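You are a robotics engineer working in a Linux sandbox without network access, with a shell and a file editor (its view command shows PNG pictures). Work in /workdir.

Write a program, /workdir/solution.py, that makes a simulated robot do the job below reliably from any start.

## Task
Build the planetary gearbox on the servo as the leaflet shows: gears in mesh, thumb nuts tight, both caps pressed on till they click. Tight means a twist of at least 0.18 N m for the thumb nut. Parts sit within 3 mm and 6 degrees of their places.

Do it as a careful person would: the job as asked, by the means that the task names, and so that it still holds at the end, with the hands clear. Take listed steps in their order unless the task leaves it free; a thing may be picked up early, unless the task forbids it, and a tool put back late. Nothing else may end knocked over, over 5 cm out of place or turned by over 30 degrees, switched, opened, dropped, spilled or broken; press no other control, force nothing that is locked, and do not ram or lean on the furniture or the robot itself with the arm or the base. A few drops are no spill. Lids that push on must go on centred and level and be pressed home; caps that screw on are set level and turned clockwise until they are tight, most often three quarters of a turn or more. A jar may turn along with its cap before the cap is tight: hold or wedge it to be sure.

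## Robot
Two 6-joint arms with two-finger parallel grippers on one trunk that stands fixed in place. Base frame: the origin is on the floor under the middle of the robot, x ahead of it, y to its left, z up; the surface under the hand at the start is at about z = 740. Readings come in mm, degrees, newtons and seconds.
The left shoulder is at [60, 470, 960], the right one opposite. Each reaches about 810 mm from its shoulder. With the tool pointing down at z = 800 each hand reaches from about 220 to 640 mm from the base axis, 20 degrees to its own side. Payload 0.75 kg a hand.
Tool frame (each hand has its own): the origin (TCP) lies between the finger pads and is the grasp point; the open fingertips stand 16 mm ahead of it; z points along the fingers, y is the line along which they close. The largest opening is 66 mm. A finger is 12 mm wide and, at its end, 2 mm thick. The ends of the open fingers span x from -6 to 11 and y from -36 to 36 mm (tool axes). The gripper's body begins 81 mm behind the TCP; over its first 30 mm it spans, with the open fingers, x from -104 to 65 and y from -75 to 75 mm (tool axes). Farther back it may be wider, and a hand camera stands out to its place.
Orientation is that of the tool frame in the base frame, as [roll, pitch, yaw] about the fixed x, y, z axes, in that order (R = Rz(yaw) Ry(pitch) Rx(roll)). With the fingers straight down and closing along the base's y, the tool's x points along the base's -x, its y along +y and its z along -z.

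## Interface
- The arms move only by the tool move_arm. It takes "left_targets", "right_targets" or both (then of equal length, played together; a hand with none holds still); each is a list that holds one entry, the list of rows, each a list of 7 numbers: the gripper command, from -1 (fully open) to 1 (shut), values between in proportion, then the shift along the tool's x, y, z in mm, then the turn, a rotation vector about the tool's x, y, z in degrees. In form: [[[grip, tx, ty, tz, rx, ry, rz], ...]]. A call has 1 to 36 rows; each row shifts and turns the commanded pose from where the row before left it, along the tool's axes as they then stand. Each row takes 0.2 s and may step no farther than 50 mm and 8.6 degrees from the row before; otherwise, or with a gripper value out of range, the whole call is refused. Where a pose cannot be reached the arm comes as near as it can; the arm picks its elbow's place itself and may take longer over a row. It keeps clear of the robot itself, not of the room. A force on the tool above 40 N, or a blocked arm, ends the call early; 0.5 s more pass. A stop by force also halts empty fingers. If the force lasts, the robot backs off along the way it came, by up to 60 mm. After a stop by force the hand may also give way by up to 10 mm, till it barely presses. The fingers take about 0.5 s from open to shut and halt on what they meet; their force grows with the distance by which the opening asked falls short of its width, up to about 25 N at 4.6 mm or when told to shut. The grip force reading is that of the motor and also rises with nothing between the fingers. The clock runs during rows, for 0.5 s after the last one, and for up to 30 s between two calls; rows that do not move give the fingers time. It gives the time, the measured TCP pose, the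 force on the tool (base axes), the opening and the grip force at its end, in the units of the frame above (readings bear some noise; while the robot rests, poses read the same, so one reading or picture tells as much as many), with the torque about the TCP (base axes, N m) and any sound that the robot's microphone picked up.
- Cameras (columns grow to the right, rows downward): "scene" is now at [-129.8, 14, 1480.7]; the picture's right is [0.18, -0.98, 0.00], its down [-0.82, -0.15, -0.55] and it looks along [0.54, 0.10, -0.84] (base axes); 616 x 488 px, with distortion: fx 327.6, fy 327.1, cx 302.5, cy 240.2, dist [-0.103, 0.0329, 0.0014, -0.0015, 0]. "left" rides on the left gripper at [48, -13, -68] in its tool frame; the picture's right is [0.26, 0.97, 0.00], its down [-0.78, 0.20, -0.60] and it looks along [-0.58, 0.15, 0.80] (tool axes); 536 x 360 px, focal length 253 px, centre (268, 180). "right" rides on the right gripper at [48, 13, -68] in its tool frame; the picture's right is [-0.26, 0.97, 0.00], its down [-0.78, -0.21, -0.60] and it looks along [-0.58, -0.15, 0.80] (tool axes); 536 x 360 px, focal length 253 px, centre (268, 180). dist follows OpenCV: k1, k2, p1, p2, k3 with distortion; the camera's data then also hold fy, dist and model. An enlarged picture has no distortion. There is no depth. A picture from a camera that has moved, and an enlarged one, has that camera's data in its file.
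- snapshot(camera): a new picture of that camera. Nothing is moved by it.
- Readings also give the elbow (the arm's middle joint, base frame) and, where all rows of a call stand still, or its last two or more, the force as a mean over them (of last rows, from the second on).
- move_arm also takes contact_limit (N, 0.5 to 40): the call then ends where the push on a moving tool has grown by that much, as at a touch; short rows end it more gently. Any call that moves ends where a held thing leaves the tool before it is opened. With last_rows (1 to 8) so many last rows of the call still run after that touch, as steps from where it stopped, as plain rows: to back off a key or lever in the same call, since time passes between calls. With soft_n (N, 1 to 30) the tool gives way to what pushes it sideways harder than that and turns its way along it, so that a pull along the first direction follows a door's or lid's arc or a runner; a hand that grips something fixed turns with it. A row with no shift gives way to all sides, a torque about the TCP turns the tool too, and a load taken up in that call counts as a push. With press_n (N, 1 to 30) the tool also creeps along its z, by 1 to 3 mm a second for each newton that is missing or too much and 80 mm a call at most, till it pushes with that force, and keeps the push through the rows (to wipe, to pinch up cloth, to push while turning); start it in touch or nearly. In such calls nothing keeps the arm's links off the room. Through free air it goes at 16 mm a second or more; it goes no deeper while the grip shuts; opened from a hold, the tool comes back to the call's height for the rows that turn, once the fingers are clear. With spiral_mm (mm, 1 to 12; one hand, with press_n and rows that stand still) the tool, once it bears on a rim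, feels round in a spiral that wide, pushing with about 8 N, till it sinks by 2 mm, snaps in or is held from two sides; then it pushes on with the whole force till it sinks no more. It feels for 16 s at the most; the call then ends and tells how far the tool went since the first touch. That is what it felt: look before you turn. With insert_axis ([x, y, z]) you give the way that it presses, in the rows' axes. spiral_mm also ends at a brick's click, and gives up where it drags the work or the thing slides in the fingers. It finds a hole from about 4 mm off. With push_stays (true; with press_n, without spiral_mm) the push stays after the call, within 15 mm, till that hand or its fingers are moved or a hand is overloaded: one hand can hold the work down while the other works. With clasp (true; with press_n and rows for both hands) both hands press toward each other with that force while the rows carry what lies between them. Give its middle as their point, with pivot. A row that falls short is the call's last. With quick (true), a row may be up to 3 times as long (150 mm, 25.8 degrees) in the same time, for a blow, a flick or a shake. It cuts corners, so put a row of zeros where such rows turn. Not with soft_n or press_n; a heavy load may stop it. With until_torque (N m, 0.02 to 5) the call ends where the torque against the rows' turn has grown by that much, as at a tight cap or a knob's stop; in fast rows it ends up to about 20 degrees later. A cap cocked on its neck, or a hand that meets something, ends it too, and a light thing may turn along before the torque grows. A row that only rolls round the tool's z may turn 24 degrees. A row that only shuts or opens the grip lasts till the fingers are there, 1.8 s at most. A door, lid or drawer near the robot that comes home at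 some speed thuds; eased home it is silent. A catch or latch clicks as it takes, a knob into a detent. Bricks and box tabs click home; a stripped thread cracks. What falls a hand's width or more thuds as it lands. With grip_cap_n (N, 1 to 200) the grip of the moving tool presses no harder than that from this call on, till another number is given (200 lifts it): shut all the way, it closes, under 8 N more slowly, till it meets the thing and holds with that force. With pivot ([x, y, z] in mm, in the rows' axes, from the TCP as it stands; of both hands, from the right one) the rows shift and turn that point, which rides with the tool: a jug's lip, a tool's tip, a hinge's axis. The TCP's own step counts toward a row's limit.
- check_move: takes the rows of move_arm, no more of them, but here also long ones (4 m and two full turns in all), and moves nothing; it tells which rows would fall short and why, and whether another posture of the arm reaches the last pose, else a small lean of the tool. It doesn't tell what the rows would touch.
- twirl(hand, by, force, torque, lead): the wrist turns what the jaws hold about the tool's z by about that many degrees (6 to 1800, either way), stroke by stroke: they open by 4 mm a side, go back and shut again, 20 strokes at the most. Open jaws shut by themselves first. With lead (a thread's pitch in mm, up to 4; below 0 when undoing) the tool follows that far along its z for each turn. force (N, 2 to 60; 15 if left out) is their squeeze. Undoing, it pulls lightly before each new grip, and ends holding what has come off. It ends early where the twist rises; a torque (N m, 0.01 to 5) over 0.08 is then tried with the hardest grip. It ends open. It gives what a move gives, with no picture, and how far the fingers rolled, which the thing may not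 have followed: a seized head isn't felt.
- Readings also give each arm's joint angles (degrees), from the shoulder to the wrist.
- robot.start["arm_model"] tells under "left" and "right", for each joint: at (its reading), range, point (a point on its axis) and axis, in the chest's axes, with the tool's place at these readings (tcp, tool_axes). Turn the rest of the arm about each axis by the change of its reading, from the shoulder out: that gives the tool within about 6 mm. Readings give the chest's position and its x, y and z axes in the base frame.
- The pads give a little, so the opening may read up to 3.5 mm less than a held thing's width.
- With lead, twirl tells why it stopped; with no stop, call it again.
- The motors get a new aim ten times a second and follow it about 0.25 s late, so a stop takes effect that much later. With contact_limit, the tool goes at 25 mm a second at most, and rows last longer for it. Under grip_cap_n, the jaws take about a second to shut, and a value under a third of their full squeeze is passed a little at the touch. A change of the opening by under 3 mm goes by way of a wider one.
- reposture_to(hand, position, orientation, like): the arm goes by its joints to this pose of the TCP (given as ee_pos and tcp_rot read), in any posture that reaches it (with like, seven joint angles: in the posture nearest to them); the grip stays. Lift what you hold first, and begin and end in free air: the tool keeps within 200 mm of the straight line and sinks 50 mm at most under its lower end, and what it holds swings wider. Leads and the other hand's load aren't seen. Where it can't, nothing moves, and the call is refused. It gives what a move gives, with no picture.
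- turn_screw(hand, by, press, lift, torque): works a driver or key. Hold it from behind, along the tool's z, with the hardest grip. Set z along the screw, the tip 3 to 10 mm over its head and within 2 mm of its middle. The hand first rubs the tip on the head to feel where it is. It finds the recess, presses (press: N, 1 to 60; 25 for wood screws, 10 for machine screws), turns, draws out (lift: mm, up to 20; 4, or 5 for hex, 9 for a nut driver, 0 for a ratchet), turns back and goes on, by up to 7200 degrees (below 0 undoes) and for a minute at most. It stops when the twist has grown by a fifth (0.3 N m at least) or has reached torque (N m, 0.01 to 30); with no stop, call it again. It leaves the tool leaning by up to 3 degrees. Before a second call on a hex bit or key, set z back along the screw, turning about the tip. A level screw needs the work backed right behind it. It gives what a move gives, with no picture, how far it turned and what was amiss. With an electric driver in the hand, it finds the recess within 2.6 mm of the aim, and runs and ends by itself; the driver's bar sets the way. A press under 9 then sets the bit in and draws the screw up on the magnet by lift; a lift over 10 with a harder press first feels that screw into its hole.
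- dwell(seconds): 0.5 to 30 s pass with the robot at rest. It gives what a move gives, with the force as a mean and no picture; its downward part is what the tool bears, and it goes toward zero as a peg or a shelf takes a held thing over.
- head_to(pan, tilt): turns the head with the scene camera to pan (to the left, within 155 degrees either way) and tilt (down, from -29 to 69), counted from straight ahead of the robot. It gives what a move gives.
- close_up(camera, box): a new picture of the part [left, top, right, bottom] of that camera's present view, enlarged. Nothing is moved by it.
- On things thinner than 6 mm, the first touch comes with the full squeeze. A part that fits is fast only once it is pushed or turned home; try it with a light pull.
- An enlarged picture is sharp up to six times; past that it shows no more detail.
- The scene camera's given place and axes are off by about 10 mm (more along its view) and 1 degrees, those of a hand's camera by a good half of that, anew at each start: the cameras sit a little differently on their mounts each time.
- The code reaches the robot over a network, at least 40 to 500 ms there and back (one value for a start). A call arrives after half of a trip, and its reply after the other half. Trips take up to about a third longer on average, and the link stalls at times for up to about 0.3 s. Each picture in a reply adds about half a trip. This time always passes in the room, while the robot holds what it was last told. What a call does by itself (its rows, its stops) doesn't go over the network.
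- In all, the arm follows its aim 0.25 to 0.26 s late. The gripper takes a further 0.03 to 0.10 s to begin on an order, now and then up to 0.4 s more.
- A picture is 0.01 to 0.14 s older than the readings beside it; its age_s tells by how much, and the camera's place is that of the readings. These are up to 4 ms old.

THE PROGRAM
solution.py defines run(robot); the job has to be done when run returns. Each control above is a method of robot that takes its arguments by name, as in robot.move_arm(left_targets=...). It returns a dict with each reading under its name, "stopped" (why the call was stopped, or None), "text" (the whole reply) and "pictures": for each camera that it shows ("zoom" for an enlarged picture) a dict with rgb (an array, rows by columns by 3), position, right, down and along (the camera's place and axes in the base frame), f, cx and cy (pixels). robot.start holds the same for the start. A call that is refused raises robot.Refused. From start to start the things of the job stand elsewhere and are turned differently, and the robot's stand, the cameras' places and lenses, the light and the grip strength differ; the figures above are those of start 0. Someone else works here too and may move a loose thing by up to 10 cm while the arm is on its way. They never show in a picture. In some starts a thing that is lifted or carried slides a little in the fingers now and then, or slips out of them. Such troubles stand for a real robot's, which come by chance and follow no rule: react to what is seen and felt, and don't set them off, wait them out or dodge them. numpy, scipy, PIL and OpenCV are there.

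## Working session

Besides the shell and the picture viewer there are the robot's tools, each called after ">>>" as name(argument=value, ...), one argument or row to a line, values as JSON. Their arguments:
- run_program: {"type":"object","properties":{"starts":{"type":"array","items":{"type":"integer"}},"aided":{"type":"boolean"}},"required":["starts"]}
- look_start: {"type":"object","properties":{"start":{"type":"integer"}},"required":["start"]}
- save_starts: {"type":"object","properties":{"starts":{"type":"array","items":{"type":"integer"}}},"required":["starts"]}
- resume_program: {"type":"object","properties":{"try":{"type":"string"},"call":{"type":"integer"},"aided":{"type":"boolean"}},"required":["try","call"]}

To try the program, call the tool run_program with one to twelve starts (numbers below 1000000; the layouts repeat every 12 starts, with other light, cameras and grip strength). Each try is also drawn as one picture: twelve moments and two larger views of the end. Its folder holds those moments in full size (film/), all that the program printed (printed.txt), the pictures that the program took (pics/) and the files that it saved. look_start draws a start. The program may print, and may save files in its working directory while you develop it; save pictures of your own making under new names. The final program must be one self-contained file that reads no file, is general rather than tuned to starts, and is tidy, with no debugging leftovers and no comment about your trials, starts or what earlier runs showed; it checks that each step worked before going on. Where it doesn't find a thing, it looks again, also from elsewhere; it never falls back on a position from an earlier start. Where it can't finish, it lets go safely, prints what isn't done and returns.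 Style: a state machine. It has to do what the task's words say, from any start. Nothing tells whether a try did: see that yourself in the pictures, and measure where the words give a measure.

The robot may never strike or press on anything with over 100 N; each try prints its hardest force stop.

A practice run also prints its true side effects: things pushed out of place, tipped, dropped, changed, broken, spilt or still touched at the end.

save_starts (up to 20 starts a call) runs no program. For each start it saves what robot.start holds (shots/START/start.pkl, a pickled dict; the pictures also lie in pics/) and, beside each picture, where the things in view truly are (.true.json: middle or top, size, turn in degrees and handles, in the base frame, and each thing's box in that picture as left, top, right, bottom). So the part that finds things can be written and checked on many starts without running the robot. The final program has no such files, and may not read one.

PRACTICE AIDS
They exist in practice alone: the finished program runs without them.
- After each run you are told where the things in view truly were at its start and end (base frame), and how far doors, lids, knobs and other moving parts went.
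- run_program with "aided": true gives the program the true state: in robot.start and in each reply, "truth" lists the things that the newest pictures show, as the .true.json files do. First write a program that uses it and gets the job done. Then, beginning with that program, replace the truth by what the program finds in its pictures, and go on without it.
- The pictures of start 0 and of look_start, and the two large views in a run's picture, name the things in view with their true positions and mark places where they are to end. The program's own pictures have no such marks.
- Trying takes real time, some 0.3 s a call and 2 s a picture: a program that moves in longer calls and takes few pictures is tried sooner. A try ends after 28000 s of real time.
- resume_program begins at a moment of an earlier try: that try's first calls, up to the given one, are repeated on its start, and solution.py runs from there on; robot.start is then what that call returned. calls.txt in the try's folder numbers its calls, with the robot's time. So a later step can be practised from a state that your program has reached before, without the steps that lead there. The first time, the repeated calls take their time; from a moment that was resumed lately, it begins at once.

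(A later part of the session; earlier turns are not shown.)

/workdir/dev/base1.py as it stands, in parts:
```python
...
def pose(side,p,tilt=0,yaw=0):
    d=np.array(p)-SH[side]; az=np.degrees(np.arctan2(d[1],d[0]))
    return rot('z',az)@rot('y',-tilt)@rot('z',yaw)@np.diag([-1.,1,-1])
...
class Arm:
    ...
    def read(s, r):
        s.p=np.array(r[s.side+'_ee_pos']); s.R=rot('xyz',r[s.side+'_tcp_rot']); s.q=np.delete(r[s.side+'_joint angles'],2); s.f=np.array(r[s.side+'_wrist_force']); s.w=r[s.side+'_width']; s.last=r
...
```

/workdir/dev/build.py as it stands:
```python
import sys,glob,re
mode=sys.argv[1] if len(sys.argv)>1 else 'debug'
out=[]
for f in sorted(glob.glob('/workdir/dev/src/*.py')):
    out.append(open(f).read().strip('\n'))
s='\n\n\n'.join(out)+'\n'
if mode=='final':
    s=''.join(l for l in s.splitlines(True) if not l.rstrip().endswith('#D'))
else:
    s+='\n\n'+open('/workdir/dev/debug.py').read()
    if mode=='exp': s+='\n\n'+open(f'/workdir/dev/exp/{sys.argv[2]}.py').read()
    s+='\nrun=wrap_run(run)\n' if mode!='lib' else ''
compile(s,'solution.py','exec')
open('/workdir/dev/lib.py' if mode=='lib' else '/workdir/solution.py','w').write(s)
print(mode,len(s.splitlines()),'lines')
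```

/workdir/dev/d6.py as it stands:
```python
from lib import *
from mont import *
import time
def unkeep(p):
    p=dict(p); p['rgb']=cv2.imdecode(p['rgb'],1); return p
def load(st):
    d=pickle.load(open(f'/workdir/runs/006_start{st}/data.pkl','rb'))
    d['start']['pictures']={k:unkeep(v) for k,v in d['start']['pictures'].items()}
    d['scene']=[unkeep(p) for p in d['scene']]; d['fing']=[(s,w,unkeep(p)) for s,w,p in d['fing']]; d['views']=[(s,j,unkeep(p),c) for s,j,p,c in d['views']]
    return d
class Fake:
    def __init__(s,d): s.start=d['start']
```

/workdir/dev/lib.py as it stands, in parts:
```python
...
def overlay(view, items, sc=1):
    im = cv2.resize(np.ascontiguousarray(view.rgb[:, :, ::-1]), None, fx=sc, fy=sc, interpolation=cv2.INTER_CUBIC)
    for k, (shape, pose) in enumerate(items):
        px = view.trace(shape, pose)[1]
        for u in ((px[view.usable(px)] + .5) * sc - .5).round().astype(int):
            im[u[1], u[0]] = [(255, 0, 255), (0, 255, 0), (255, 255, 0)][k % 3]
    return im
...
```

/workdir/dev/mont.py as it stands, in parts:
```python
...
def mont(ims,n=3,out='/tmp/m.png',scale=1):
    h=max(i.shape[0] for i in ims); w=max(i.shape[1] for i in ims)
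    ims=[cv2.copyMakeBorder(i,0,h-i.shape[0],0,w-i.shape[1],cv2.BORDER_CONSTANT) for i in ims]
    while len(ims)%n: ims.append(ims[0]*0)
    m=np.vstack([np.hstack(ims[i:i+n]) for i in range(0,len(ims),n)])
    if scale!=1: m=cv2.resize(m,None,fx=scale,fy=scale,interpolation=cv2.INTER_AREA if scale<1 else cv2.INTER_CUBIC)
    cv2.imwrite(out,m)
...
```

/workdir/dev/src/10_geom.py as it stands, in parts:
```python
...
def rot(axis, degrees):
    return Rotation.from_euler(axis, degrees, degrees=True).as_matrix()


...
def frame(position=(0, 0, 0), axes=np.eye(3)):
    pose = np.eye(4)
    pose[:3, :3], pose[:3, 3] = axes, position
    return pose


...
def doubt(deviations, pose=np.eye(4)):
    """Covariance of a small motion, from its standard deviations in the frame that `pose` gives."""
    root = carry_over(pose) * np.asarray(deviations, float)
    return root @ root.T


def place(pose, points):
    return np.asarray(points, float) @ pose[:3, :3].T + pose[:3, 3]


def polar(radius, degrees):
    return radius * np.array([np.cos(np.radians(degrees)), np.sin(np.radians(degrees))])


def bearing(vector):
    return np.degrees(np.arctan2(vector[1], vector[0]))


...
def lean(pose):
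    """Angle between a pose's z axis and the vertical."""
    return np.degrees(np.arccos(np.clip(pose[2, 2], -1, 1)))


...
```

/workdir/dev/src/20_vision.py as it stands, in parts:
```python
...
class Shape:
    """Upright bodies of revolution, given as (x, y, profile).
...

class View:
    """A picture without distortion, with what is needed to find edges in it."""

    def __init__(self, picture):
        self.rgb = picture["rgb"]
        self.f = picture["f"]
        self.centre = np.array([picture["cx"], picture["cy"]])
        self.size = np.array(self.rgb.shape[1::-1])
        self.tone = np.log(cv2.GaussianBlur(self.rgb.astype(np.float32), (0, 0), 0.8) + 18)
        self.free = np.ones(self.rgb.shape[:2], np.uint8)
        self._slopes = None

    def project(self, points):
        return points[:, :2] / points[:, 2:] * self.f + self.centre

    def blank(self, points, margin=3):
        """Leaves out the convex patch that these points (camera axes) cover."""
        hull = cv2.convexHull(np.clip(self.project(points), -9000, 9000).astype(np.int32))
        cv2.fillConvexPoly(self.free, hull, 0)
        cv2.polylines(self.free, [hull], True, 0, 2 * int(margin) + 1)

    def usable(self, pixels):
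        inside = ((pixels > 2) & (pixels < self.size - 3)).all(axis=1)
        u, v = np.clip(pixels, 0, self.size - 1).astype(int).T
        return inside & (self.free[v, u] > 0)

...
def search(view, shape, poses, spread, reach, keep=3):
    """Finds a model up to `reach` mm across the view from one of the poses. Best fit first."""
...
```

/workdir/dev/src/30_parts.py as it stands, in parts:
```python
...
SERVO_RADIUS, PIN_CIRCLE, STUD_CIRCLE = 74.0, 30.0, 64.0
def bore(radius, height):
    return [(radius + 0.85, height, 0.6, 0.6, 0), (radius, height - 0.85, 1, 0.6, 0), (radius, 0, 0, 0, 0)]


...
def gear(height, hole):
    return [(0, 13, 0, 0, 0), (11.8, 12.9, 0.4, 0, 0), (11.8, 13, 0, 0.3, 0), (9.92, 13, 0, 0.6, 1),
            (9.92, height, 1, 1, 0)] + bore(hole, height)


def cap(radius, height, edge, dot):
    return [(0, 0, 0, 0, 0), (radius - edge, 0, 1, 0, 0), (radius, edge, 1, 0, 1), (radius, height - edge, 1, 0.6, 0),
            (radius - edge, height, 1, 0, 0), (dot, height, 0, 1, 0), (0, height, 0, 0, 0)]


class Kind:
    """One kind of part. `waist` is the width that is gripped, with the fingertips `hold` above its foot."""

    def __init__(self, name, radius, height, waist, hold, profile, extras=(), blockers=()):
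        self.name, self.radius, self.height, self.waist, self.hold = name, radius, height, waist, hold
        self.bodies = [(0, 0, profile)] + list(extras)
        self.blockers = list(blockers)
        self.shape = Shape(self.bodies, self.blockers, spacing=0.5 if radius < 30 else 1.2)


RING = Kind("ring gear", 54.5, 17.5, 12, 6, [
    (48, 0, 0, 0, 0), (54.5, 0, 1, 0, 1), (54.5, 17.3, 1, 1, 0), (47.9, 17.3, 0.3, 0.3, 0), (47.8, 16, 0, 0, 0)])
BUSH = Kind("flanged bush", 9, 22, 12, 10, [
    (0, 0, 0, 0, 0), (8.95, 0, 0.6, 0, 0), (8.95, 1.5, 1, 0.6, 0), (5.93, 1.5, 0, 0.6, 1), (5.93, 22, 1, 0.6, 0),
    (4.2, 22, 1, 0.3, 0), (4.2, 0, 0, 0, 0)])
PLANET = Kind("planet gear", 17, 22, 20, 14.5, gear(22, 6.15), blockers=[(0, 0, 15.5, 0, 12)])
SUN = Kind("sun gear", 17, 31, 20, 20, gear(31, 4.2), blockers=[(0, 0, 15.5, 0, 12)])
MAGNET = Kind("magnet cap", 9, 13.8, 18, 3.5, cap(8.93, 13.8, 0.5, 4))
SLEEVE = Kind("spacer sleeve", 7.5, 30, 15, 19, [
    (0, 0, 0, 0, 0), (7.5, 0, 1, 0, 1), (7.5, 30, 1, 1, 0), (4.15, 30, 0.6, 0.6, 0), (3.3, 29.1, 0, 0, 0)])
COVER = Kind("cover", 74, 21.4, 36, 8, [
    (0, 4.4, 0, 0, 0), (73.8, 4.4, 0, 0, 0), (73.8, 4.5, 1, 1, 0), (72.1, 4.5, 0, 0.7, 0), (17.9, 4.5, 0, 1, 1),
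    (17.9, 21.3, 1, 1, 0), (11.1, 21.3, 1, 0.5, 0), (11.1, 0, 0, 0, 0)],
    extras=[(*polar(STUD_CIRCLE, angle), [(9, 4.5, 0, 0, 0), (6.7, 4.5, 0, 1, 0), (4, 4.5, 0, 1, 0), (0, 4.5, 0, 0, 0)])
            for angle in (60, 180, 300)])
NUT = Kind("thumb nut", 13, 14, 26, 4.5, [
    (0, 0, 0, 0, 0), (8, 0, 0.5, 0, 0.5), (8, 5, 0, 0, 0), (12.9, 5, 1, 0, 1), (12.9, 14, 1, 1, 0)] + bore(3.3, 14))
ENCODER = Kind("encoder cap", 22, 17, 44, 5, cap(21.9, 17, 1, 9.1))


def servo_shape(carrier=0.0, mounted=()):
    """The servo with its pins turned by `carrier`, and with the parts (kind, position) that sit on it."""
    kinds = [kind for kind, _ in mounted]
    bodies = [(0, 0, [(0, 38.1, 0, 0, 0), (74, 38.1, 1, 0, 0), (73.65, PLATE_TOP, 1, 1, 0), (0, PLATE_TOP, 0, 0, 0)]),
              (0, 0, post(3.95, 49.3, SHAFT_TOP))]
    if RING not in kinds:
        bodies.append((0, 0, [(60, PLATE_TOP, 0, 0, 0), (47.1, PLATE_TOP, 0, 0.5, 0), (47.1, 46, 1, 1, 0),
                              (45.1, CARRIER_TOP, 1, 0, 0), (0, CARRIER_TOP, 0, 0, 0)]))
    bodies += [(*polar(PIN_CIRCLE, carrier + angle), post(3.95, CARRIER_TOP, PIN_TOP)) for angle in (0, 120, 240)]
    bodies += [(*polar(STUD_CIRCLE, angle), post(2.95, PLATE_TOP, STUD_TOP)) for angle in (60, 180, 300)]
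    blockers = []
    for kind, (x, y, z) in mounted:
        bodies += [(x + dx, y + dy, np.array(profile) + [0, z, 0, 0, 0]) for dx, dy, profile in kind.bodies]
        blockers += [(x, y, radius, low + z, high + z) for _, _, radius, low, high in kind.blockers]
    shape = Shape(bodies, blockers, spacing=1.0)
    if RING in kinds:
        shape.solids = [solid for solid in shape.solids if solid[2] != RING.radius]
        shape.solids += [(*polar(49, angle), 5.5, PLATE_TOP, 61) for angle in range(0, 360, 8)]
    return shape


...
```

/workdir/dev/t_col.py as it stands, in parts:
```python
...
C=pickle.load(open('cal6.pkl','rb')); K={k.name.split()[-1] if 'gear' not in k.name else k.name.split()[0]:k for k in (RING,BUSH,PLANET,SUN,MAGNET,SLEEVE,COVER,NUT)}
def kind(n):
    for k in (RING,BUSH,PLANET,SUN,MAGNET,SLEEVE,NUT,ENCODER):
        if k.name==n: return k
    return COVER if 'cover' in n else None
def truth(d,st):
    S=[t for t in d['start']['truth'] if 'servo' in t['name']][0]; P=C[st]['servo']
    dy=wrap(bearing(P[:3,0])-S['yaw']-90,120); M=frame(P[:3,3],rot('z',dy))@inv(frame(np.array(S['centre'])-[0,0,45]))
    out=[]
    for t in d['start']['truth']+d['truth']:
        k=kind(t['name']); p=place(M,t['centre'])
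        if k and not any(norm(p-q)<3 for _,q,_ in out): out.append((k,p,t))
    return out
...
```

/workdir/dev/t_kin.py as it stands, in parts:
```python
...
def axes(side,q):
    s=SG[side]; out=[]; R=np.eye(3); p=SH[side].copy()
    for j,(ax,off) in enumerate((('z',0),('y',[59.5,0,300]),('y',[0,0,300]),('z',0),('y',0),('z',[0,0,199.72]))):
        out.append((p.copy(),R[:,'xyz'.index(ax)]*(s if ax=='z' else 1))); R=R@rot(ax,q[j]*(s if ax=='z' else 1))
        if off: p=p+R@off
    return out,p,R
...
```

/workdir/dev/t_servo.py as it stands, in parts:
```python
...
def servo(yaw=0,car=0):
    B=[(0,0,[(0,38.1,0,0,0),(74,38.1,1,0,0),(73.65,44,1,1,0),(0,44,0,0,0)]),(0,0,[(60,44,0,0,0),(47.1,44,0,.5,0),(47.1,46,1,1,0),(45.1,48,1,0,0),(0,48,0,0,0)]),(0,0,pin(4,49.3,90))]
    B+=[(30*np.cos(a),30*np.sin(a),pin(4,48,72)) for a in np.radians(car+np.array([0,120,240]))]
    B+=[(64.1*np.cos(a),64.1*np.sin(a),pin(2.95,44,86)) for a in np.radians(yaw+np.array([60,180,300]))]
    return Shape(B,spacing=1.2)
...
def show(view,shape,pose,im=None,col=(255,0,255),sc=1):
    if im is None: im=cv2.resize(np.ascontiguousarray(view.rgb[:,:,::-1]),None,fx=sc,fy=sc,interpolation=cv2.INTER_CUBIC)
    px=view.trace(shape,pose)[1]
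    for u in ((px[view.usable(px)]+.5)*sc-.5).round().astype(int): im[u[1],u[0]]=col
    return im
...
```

```bash
cd /workdir/dev; python3 - <<'E'
s=open('src/20_vision.py').read()
s=s.replace('''    def __init__(self, picture):
        self.rgb = picture["rgb"]''','''    def __init__(self, picture, eye, grey):
        self.rgb, self.eye, self.grey = picture["rgb"], eye, grey''')
s=s.replace('''    """A picture without distortion, with what is needed to find edges in it."""''','''    """A picture without distortion, the camera's pose (`eye`) and the colour that grey has in it."""''')
s=s.replace('''        self._slopes = None

    def project(self, points):
        return points[:, :2] / points[:, 2:] * self.f + self.centre
''','''        self._slopes = self._hsv = None

    def project(self, points):
        return points[:, :2] / points[:, 2:] * self.f + self.centre

    def pixels(self, points):
        """Where points of the base frame show."""
        return self.project(place(inv(self.eye), points))

    def meet(self, pixel, height):
        """The point at a given height that a pixel shows."""
        ray = self.eye[:3, :3] @ np.r_[(pixel - self.centre) / self.f, 1]
        return self.eye[:3, 3] + ray * (height - self.eye[2, 3]) / min(ray[2], -0.05)

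    def coloured(self, colour):
        """The mask of pixels within ranges of hue, saturation and brightness."""
        if self._hsv is None:
            smooth = cv2.GaussianBlur(self.rgb.astype(np.float32), (0, 0), 0.7)
            self._hsv = cv2.cvtColor(smooth / self.grey.astype(np.float32), cv2.COLOR_RGB2HSV)
            self._hsv[self._hsv[:, :, 0] > 320, 0] -= 360
        return (cv2.inRange(self._hsv, colour[0::2], colour[1::2]) > 0).astype(np.uint8)

    def patch(self, points):
        """The mask of the convex patch that these points (camera axes) cover."""
        hull = cv2.convexHull(np.clip(self.project(points), -9000, 9000).astype(np.int32))
        return cv2.fillConvexPoly(np.zeros_like(self.free), hull, 1)
''')
s=s.replace('''        """Leaves out the convex patch that these points (camera axes) cover."""
        hull = cv2.convexHull(np.clip(self.project(points), -9000, 9000).astype(np.int32))
        cv2.fillConvexPoly(self.free, hull, 0)
        cv2.polylines(self.free, [hull], True, 0, 2 * int(margin) + 1)
''','''        """Leaves out the patch that these points cover."""
        self.free[cv2.dilate(self.patch(points), disc(margin)) > 0] = 0
        self._slopes = None
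''')
s=s.replace('''class View:''','''def disc(radius):
    return cv2.getStructuringElement(cv2.MORPH_ELLIPSE, (2 * int(radius) + 1,) * 2)


def drum(*rims):
    """Points round level circles, each given as (radius, height)."""
    return np.array([[*polar(radius, angle), height] for radius, height in rims for angle in range(0, 360, 15)])


class View:''')
open('src/20_vision.py','w').write(s)

s=open('src/30_parts.py').read()
a=s.index('class Kind:'); b=s.index('def servo_shape')
s=s[:a]+'''class Kind:
    """One kind of part.

    `rims` (radius, height) span its hull. `waist` is the width that is gripped, with the fingertips
    `hold` above its foot. `colour` holds ranges of hue, saturation and brightness.
    """

    def __init__(self, name, count, rims, waist, hold, colour, profile, extras=(), blockers=()):
        self.name, self.count, self.waist, self.hold, self.colour = name, count, waist, hold, colour
        self.radius, self.height = np.max(rims, axis=0)
        self.rims, self.hull = rims, drum(*rims)
        self.bodies = [(0, 0, profile)] + list(extras)
        self.blockers = list(blockers)
        self.shape = Shape(self.bodies, self.blockers, spacing=0.5 if self.radius < 30 else 1.2)


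TABLE_COLOUR, BOARD_COLOUR = (162, 202, 0.14, 0.6, 0.3, 9), (27, 66, 0.07, 0.58, 0.62, 9)
BLACK = (-40, 320, 0, 0.6, 0, 0.4)

RING = Kind("ring gear", 1, [(54.5, 0), (54.5, 17.5)], 12, 6, (203, 235, 0.4, 1, 0.15, 9), [
    (48, 0, 0, 0, 0), (54.5, 0, 1, 0, 1), (54.5, 17.3, 1, 1, 0), (47.9, 17.3, 0.3, 0.3, 0), (47.8, 16, 0, 0, 0)])
BUSH = Kind("flanged bush", 3, [(9, 0), (9, 1.5), (6, 22)], 12, 10, (27, 100, 0.5, 1, 0.12, 1.1), [
    (0, 0, 0, 0, 0), (4.6, 0, 0, 1, 0), (8.95, 0, 0.6, 0, 0), (8.95, 1.5, 1, 0.6, 0), (5.93, 1.5, 0, 0.6, 1),
    (5.93, 22, 1, 0.6, 0), (4.2, 22, 1, 0.3, 0), (4.2, 0, 0, 0, 0)])
PLANET = Kind("planet gear", 3, [(12, 0), (17, 2), (17, 11), (10, 22)], 20, 14.5, (12, 33, 0.56, 1, 0.2, 9),
              gear(22, 6.15), blockers=[(0, 0, 15.5, 0, 12)])
SUN = Kind("sun gear", 1, [(12, 0), (17, 2), (17, 11), (10, 31)], 20, 20, (42, 68, 0.55, 1, 0.4, 9),
           gear(31, 4.2), blockers=[(0, 0, 15.5, 0, 12)])
MAGNET = Kind("magnet cap", 1, [(9, 0), (9, 13.8)], 18, 3.5, (-20, 11, 0.3, 1, 0.25, 9), cap(8.93, 13.8, 0.5, 4))
SLEEVE = Kind("spacer sleeve", 3, [(7.5, 0), (7.5, 30)], 15, 19, BLACK, [
    (0, 0, 0, 0, 0), (4.15, 0, 0, 0.6, 0), (7.5, 0, 1, 1, 1), (7.5, 30, 1, 1, 0), (4.15, 30, 0.6, 0.6, 0),
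    (3.3, 29.1, 0, 0, 0)])
COVER = Kind("cover", 1, [(74, 0), (74, 4.5), (18, 21.4)], 36, 8, BLACK, [
    (0, 4.4, 0, 0, 0), (73.8, 4.4, 0, 0, 0), (73.8, 4.5, 1, 1, 0), (72.1, 4.5, 0, 0.7, 0), (17.9, 4.5, 0, 1, 1),
    (17.9, 21.3, 1, 1, 0), (11.1, 21.3, 1, 0.5, 0), (11.1, 0, 0, 0, 0)],
    extras=[(*polar(STUD_CIRCLE, angle), [(9, 4.5, 0, 0, 0), (6.7, 4.5, 0, 1, 0), (4, 4.5, 0, 1, 0), (0, 4.5, 0, 0, 0)])
            for angle in (60, 180, 300)])
NUT = Kind("thumb nut", 3, [(8, 0), (13, 5), (13, 14)], 26, 4.5, (-40, 320, 0, 0.15, 0.55, 9), [
    (0, 0, 0, 0, 0), (3.7, 0, 0, 1, 0), (8, 0, 0.5, 0.5, 0.5), (8, 5, 0, 0.5, 0), (12.9, 5, 1, 0.6, 1),
    (12.9, 14, 1, 1, 0)] + bore(3.3, 14))
ENCODER = Kind("encoder cap", 1, [(22, 0), (22, 17)], 44, 5, (105, 160, 0.3, 1, 0.15, 9), cap(21.9, 17, 1, 9.1))
KINDS = [RING, BUSH, PLANET, SUN, MAGNET, SLEEVE, COVER, NUT, ENCODER]


'''+s[b:]
s=s.replace('''    return [(0, 13, 0, 0, 0), (11.8, 12.9, 0.4, 0, 0),''','''    return [(0, 0, 0, 0, 0), (hole + 0.4, 0, 0, 1, 0), (11.7, 0, 0, 0, 0), (11.8, 12.9, 0.4, 0, 0),''')
open('src/30_parts.py','w').write(s)
E
cat > src/60_bench.py <<'E'
# ---------------------------------------------------------------- the bench and the loose parts

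BOARD_THICKNESS = 9.0
MAP_ORIGIN, MAP_CELL, MAP_SIZE = np.array([120.0, -480.0]), 2.0, (400, 570)


class Part:
    """A loose part: its pose has the origin at its foot and z along its axis."""

    def __init__(self, kind, pose, score):
        self.kind, self.pose, self.score = kind, pose, score

    @property
    def middle(self):
        return place(self.pose, (0, 0, self.kind.height / 2))

    def apart(self, point):
        return np.hypot(*(self.middle[:2] - point[:2]))


class Bench:
    """The table, the board on it and the large things round them, mapped from one picture."""

    def __init__(self, view, servo):
        self.top, self.table = servo[2, 3], servo[2, 3] - BOARD_THICKNESS
        wood = self._from_above(view, view.coloured(BOARD_COLOUR) * (1 - view.coloured(NUT.colour)), self.top)
        _, labels = cv2.connectedComponents(cv2.morphologyEx(wood, cv2.MORPH_OPEN, disc(3)))
        rows, columns = self._cells(place(servo, drum((100, 0), (130, 0))))
        wood = labels == np.bincount(labels[rows, columns], minlength=2)[1:].argmax() + 1
        middle, size, angle = cv2.minAreaRect(np.argwhere(wood).astype(np.float32))
        self.board = frame(np.r_[MAP_ORIGIN + MAP_CELL * np.array(middle), self.top], rot("z", angle))
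        self.half = np.array(size) * MAP_CELL / 2
        flat = self._from_above(view, view.coloured(TABLE_COLOUR), self.table)
        flat |= self.inland(self._grid(self.top)).reshape(MAP_SIZE) > -8
        taken = cv2.morphologyEx(1 - flat, cv2.MORPH_OPEN, disc(32 / MAP_CELL))
        self.room = MAP_CELL * (cv2.distanceTransform(1 - taken, cv2.DIST_L2, 5) - cv2.distanceTransform(taken, cv2.DIST_L2, 5))

    @staticmethod
    def _grid(height):
        cells = np.indices(MAP_SIZE).reshape(2, -1).T
        return np.c_[MAP_ORIGIN + MAP_CELL * cells, np.full(len(cells), height)]

    def _from_above(self, view, mask, height):
        pixels = view.pixels(self._grid(height)).reshape(*MAP_SIZE, 2).astype(np.float32)
        return cv2.remap(mask, pixels, None, cv2.INTER_NEAREST)

    @staticmethod
    def _cells(points):
        cells = np.round((np.asarray(points)[..., :2] - MAP_ORIGIN) / MAP_CELL).astype(int)
        return tuple(np.moveaxis(np.clip(cells, 0, np.subtract(MAP_SIZE, 1)), -1, 0))

    def inland(self, points):
        """How far points lie within the board's edge; below zero outside it."""
        local = (np.asarray(points)[..., :2] - self.board[:2, 3]) @ self.board[:2, :2]
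        return (self.half - np.abs(local)).min(axis=-1)

    def level(self, points, margin=0.0):
        return np.where(self.inland(points) > -margin, self.top, self.table)

    def clear(self, points):
        """How far points are from the large things round the work; below zero among them."""
        return self.room[self._cells(points)]


def resting(kind, view, pixel, axes, level):
    """The pose of a part whose middle shows at a pixel and whose lowest point is at a level."""
    centre = np.array([0, 0, kind.height / 2])
    return frame(view.meet(pixel, level - ((kind.hull - centre) @ axes[2]).min()) - axes @ centre, axes)


def likeness(view, kind, pose):
    """How well a part's patch in the picture agrees with the pixels of its colour, from 0 to 1."""
    hull = drum((18, 4.5), (18, 21.4)) if kind is COVER else kind.hull
    inside = view.patch(place(pose, hull))
    if kind is RING:
        inside &= 1 - view.patch(place(pose, drum((44, 8))))
    around = (cv2.dilate(inside, disc(max(2, 3 * view.f / pose[2, 3]))) - inside) * view.free
    inside *= view.free
    mask = view.coloured(kind.colour)
    within, without = ((mask * region).sum() / max(region.sum(), 1) for region in (inside, around))
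    return np.clip((within - without) / 0.6, 0, 1)


def fit_part(view, kind, pixel, bench, slack, thorough=True):
    """The part of a kind that shows within `slack` mm of a pixel, in the posture that fits best."""
    spot = view.meet(pixel, bench.top + kind.height / 2)
    inland = bench.inland(spot)
    levels = [level for level, near in ((bench.top, inland > -slack - 8), (bench.table, inland < slack + 8)) if near]
    middle = frame((0, 0, kind.height / 2))

    def attempt(attitudes, levels, deviations, keep):
        poses = [inv(view.eye) @ resting(kind, view, pixel, axes, level) for axes in attitudes for level in levels]
        fits = search(view, kind.shape, poses, doubt(deviations, middle), slack, keep)
        return [Part(kind, view.eye @ fit.pose, fit.score * min(1, 0.4 + fit.share) * likeness(view, kind, fit.pose) ** 0.5)
                for fit in fits]

    yaws = range(0, 120, 6) if kind is COVER else [0]
    found = attempt([rot("z", yaw) for yaw in yaws], levels, [20, 20, 1.5, 1, 1, 4], 3)
    best = max(found, key=lambda part: part.score)
    if thorough and (best.score < 0.62 or abs(inland) < kind.radius):
        tilts = (10, 20) if kind.radius > 30 else (15, 30, 50, 70, 90, 110)
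        attitudes = [rot("z", yaw) @ rot("y", tilt) @ rot("z", bearing(best.pose[:2, 0]) - yaw)
                     for tilt in tilts for yaw in range(0, 360, 45 if tilt < 40 else 20)]
        attitudes += [rot("y", 180)] * (kind.radius < 30 and kind is not SLEEVE)
        other = max(attempt(attitudes, levels[-1:], [5, 5, 5, 10, 10, 4], 8), key=lambda part: part.score)
        if other.score > best.score + 0.05:
            best = other
    if kind is SLEEVE and best.pose[2, 2] < 0:
        best.pose = best.pose @ frame((0, 0, kind.height), rot("y", 180))
    return best


def spot_parts(view, kind, bench, thorough=True):
    """The parts of a kind that the patches of its colour in a picture turn out to be."""
    scale = view.f / norm(view.meet(view.size / 2, bench.top) - view.eye[:3, 3])
    width = kind.waist if kind is COVER else 2 * kind.radius
    mask = cv2.morphologyEx(view.coloured(kind.colour) * view.free, cv2.MORPH_OPEN, disc(max(1, 0.7 * scale)))
    count, labels, stats, centres = cv2.connectedComponentsWithStats(cv2.morphologyEx(mask, cv2.MORPH_CLOSE, disc(2 * scale)))
    found = []
    for label in range(1, count):
        spot = view.meet(centres[label], bench.top + kind.height / 2)
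        area = stats[label, cv2.CC_STAT_AREA] * (norm(spot - view.eye[:3, 3]) / view.f) ** 2
        fill = area / (width * (0.75 * kind.height + 0.55 * width))
        if 0.1 < fill < 3.2 and bench.clear(spot) > 0:
            pixels = np.argwhere(labels == label)[:, ::-1].astype(np.float32)
            seeds = [centres[label]] if fill < 1.3 else cv2.kmeans(pixels, 2, None, (3, 10, 0.5), 2, cv2.KMEANS_PP_CENTERS)[2]
            found += [fit_part(view, kind, seed, bench, 6 + 0.35 * kind.radius, thorough) for seed in seeds]
    return found


def sift(parts, least=0.25):
    """The likeliest parts that can lie there together, no more of a kind than the kit holds."""
    kept = []
    for part in sorted(parts, key=lambda part: -part.score - 0.2 * (part.kind.radius > 20)):
        rivals = [other for other in kept if other.kind is part.kind]
        crowded = any(part.apart(other.middle) < 0.4 * (part.kind.waist + other.kind.waist) for other in kept)
        if part.score > least and len(rivals) < part.kind.count and not crowded:
            kept.append(part)
    return kept
E
python3 build.py lib; cat > t_sur.py <<'E'
from t_col import *
def views(d,st):
    H=C[st]['head']; P=C[st]['servo']; V=[View(p,H,None) for p in d['scene'][1:]]
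    px=V[0].pixels(place(P,drum((56,44),(60,44),(69,44)))).round().astype(int); grey=np.median(V[0].rgb[px[:,1],px[:,0]],0)
    for v in V: v.grey=grey; v.blank(place(inv(H)@P,drum((67,0),(74,38),(74,44))),2)
    return V,P
if __name__=='__main__':
  ims=[]; OUT={}
  for st in range(12):
    d=load(st); V,P=views(d,st); t0=time.time(); B=Bench(V[0],P); al=[p for v in V[1:] for k in KINDS for p in spot_parts(v,k,B)]; parts=sift(al); T=truth(d,st); OUT[st]=(B,parts)
    print(st,'t %.1f'%(time.time()-t0),len(al),len(parts),'board',B.board[:3,3].round(),B.half,'miss',[k.name for k in KINDS if sum(p.kind is k for p in parts)<k.count])
    s=''
    for p in parts:
        e=[(norm(q-p.middle),t) for k,q,t in T if k is p.kind]; e,t=min(e,key=lambda x:x[0]) if e else (99,None)
        if e>30: s+=' [%s %s %.2f lean %d]'%(p.kind.name,p.middle.round(),p.score,lean(p.pose))
        elif e>3 or p.score<.5 or abs(lean(p.pose)-t['tilt'])>4: s+=' %s %s e%.1f s%.2f lean %d/%d;'%(p.kind.name.split()[0],t['centre'][:2],e,p.score,lean(p.pose),t['tilt'])
    print('   ',s)
    rej=[p for p in al if not any(p.apart(q.middle)<15 for q in parts)]; print('    rejected',[(p.kind.name,p.middle.round().tolist(),round(float(p.score),2)) for p in sorted(rej,key=lambda p:-p.score)[:3] if p.score>.2])
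    im=overlay(V[0],[(p.kind.shape,inv(V[0].eye)@p.pose) for p in parts]); g=B._grid(B.table); m=(np.abs(B.clear(g))<2.1)|(np.abs(B.inland(g))<1)
    px=V[0].pixels(g[m]); px=px[V[0].usable(px)].round().astype(int); im[px[:,1],px[:,0]]=(0,0,255); ims.append(im[20:420])
  mont(ims,4,scale=.8); pickle.dump(OUT,open('sur6.pkl','wb'))
E
python3 t_sur.py
```

```text
lib 965 linesTraceback (most recent call last):
  File "/workdir/dev/t_sur.py", line 10, in <module>
    d=load(st); V,P=views(d,st); t0=time.time(); B=Bench(V[0],P); al=[p for v in V[1:] for k in KINDS for p in spot_parts(v,k,B)]; parts=sift(al); T=truth(d,st); OUT[st]=(B,parts)
                                                                                                               ~~~~~~~~~~^^^^^^^
  File "/workdir/dev/lib.py", line 908, in spot_parts
    found += [fit_part(view, kind, seed, bench, 6 + 0.35 * kind.radius, thorough) for seed in seeds]
              ~~~~~~~~^^^^^^^^^^^^^^^^^^^^^^^^^^^^^^^^^^^^^^^^^^^^^^^^^^^^^^^^^^^
  File "/workdir/dev/lib.py", line 885, in fit_part
    attitudes += [rot("y", 180)] * (kind.radius < 30 and kind is not SLEEVE)
                 ~~~~~~~~~~~~~~~~^~~~~~~~~~~~~~~~~~~~~~~~~~~~~~~~~~~~~~~~~~~
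TypeError: can't multiply sequence by non-int of type 'numpy.bool'
```

View /tmp/m.png

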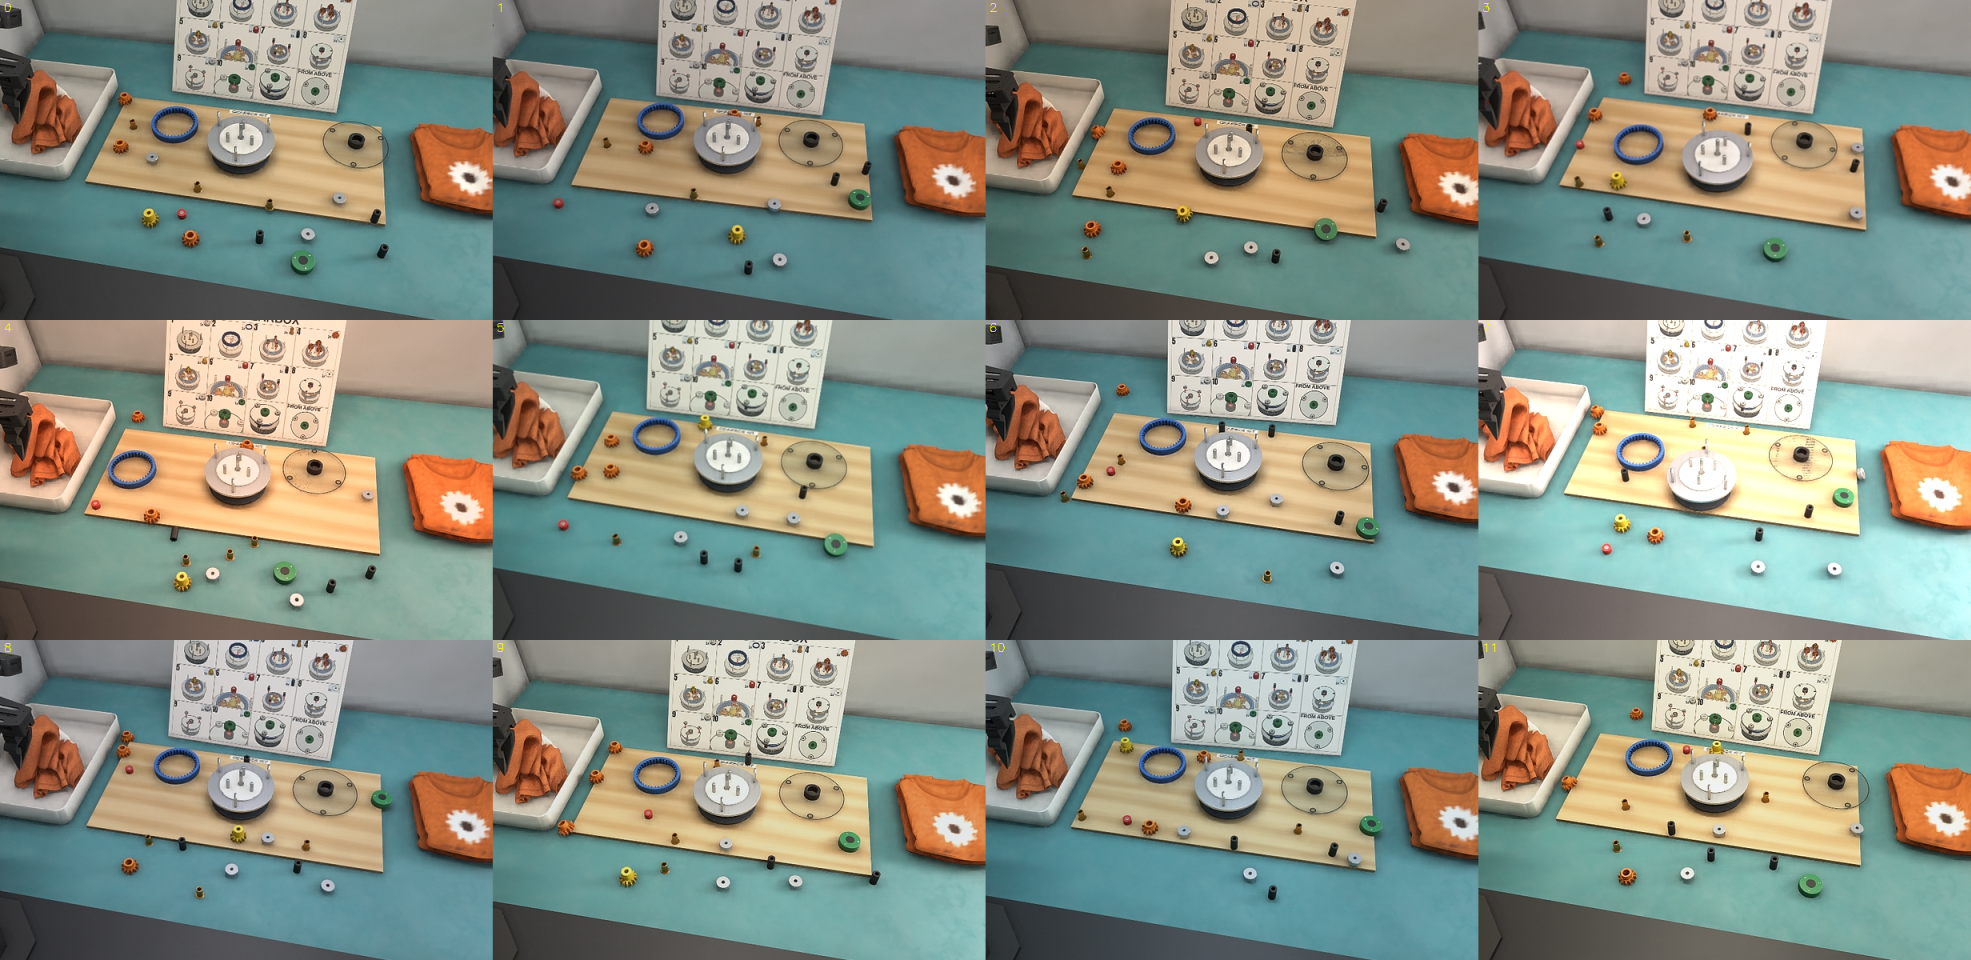

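```bash
cd /workdir/dev; python3 - <<'E'
s=open('src/60_bench.py').read()
s=s.replace('''        attitudes += [rot("y", 180)] * (kind.radius < 30 and kind is not SLEEVE)
''','''        attitudes.append(rot("y", 180))
''')
open('src/60_bench.py','w').write(s)
E
python3 build.py lib; python3 t_sur.py
```

```text
lib 965 lines
0 t 27.9 104 17 board [538. 126. 745.] [140.68 315.56] miss []
     [encoder cap [289. -36. 744.] 0.90 lean 0] spacer [405.0, -172.0] e12.3 s0.87 lean 0/0; [thumb nut [441. -96. 752.] 0.78 lean 0] flanged [401.0, 37.0] e7.0 s0.77 lean 56/0; planet [661.0, 434.0] e13.1 s0.75 lean 0/0; planet [503.0, 389.0] e16.0 s0.74 lean 97/0; flanged [575.0, 384.0] e11.9 s0.69 lean 43/0;
    rejected [('thumb nut', [666.0, 146.0, 746.0], 0.72), ('thumb nut', [657.0, 89.0, 755.0], 0.69), ('spacer sleeve', [594.0, -132.0, 761.0], 0.51)]
1 t 25.5 97 17 board [553. 115. 746.] [141.64 315.28] miss []
     [encoder cap [ 461. -176.  754.] 0.91 lean 0] spacer [542.0, -188.0] e14.5 s0.81 lean 0/0; [thumb nut [298. -25. 744.] 0.81 lean 0]
    rejected [('thumb nut', [682.0, 154.0, 745.0], 0.75), ('thumb nut', [670.0, 79.0, 757.0], 0.7), ('spacer sleeve', [593.0, -75.0, 764.0], 0.65)]
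2 t 31.0 107 17 board [537. 113. 746.] [315.9  140.84] miss []
     [encoder cap [ 391. -101.  751.] 0.91 lean 20] sun [386.0, 188.0] e6.5 s0.88 lean 176/20; [thumb nut [329.  39. 744.] 0.82 lean 0] flanged [414.0, 353.0] e12.3 s0.70 lean 0/0;
    rejected [('spacer sleeve', [932.0, 362.0, 748.0], 0.56), ('spacer sleeve', [574.0, -77.0, 762.0], 0.51), ('spacer sleeve', [574.0, -69.0, 761.0], 0.5)]
3 t 28.8 105 17 board [541. 118. 746.] [141. 314.] miss []
     [encoder cap [328. -27. 744.] 0.87 lean 0] magnet [510.0, 429.0] e12.3 s0.91 lean 0/0; [thumb nut [ 431. -176.  753.] 0.71 lean 0] flanged [407.0, 392.0] e11.8 s0.65 lean 0/0;
    rejected [('spacer sleeve', [591.0, -70.0, 763.0], 0.65), ('thumb nut', [670.0, 97.0, 746.0], 0.65), ('spacer sleeve', [593.0, -69.0, 760.0], 0.51)]
4 t 22.7 89 17 board [548. 118. 747.] [314. 140.] miss []
     [encoder cap [331.  -9. 746.] 0.91 lean 0] [thumb nut [275. -36. 745.] 0.82 lean 0] spacer [381.0, 228.0] e8.0 s0.79 lean 87/90; planet [412.0, 285.0] e11.4 s0.74 lean 0/0;
    rejected [('spacer sleeve', [600.0, -59.0, 762.0], 0.51), ('spacer sleeve', [599.0, -56.0, 762.0], 0.49), ('spacer sleeve', [581.0, 360.0, 766.0], 0.47)]
5 t 29.5 107 17 board [538. 123. 747.] [141.06 315.51] miss []
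     [encoder cap [ 387. -118.  748.] 0.90 lean 13] sun [668.0, 198.0] e3.9 s0.84 lean 70/0; planet [570.0, 397.0] e24.7 s0.77 lean 45/0; planet [461.0, 432.0] e10.8 s0.76 lean 173/0; [thumb nut [427.  72. 754.] 0.75 lean 0] flanged [639.0, 51.0] e2.8 s0.61 lean 12/0;
    rejected [('planet gear', [479.0, 368.0, 758.0], 0.71), ('thumb nut', [656.0, 85.0, 757.0], 0.69), ('planet gear', [479.0, 368.0, 758.0], 0.68)]
6 t 31.5 122 17 board [522. 114. 746.] [314.84 140.09] miss []
     [encoder cap [ 411. -188.  745.] 0.93 lean 0] spacer [653.0, 26.0] e13.7 s0.86 lean 0/0; planet [408.0, 187.0] e10.0 s0.84 lean 173/0; [thumb nut [399. 105. 752.] 0.79 lean 0]
    rejected [('thumb nut', [648.0, 107.0, 748.0], 0.69), ('spacer sleeve', [554.0, -111.0, 764.0], 0.68), ('thumb nut', [617.0, 179.0, 756.0], 0.48)]
7 t 45.6 153 17 board [560. 116. 747.] [314. 140.] miss []
     [encoder cap [ 507. -165.  755.] 0.89 lean 0] thumb [581.0, -207.0] e3.2 s0.86 lean 53/55; planet [682.0, 445.0] e7.7 s0.76 lean 86/17; [flanged bush [681. 199. 758.] 0.71 lean 0] [flanged bush [694. 453. 753.] 0.41 lean 39]
    rejected [('spacer sleeve', [599.0, -73.0, 762.0], 0.53), ('spacer sleeve', [599.0, -74.0, 763.0], 0.52), ('spacer sleeve', [597.0, 301.0, 766.0], 0.51)]
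8 t 31.7 121 17 board [539. 120. 745.] [315.19 140.81] miss []
     [encoder cap [ 596. -196.  744.] 0.90 lean 0] [thumb nut [344. -86. 743.] 0.81 lean 0] [spacer sleeve [554. 277. 770.] 0.80 lean 46] planet [695.0, 447.0] e15.5 s0.76 lean 0/0;
    rejected [('spacer sleeve', [646.0, 124.0, 760.0], 0.8), ('thumb nut', [668.0, 148.0, 744.0], 0.72), ('thumb nut', [657.0, 81.0, 755.0], 0.71)]
9 t 27.6 111 17 board [540. 122. 747.] [314. 140.] miss []
     [encoder cap [ 472. -148.  754.] 0.92 lean 0] [thumb nut [420. 103. 753.] 0.77 lean 0] flanged [413.0, 207.0] e11.8 s0.75 lean 0/0; planet [666.0, 424.0] e13.4 s0.73 lean 0/0; [spacer sleeve [629. 282. 761.] 0.44 lean 73]
    rejected [('spacer sleeve', [580.0, -69.0, 762.0], 0.58), ('spacer sleeve', [581.0, -69.0, 762.0], 0.57), ('spacer sleeve', [457.0, -143.0, 766.0], 0.45)]
10 t 26.6 112 17 board [539. 121. 746.] [141. 315.] miss []
     [encoder cap [ 514. -189.  746.] 0.91 lean 0] spacer [407.0, 86.0] e11.6 s0.86 lean 0/0; [thumb nut [ 414. -152.  753.] 0.77 lean 0] flanged [668.0, 111.0] e13.2 s0.67 lean 0/0;
    rejected [('spacer sleeve', [929.0, 365.0, 748.0], 0.7), ('thumb nut', [657.0, 83.0, 758.0], 0.64), ('spacer sleeve', [580.0, -72.0, 762.0], 0.52)]
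11 t 26.0 109 17 board [537. 120. 746.] [314.32 140.03] miss []
     [encoder cap [ 334. -100.  745.] 0.92 lean 0] spacer [409.0, 185.0] e12.1 s0.89 lean 0/0; [thumb nut [315. 133. 744.] 0.84 lean 0] planet [498.0, 444.0] e3.6 s0.80 lean 95/24;
    rejected [('thumb nut', [666.0, 82.0, 747.0], 0.73), ('flanged bush', [683.0, 140.0, 738.0], 0.46), ('thumb nut', [666.0, 166.0, 746.0], 0.4)]
```

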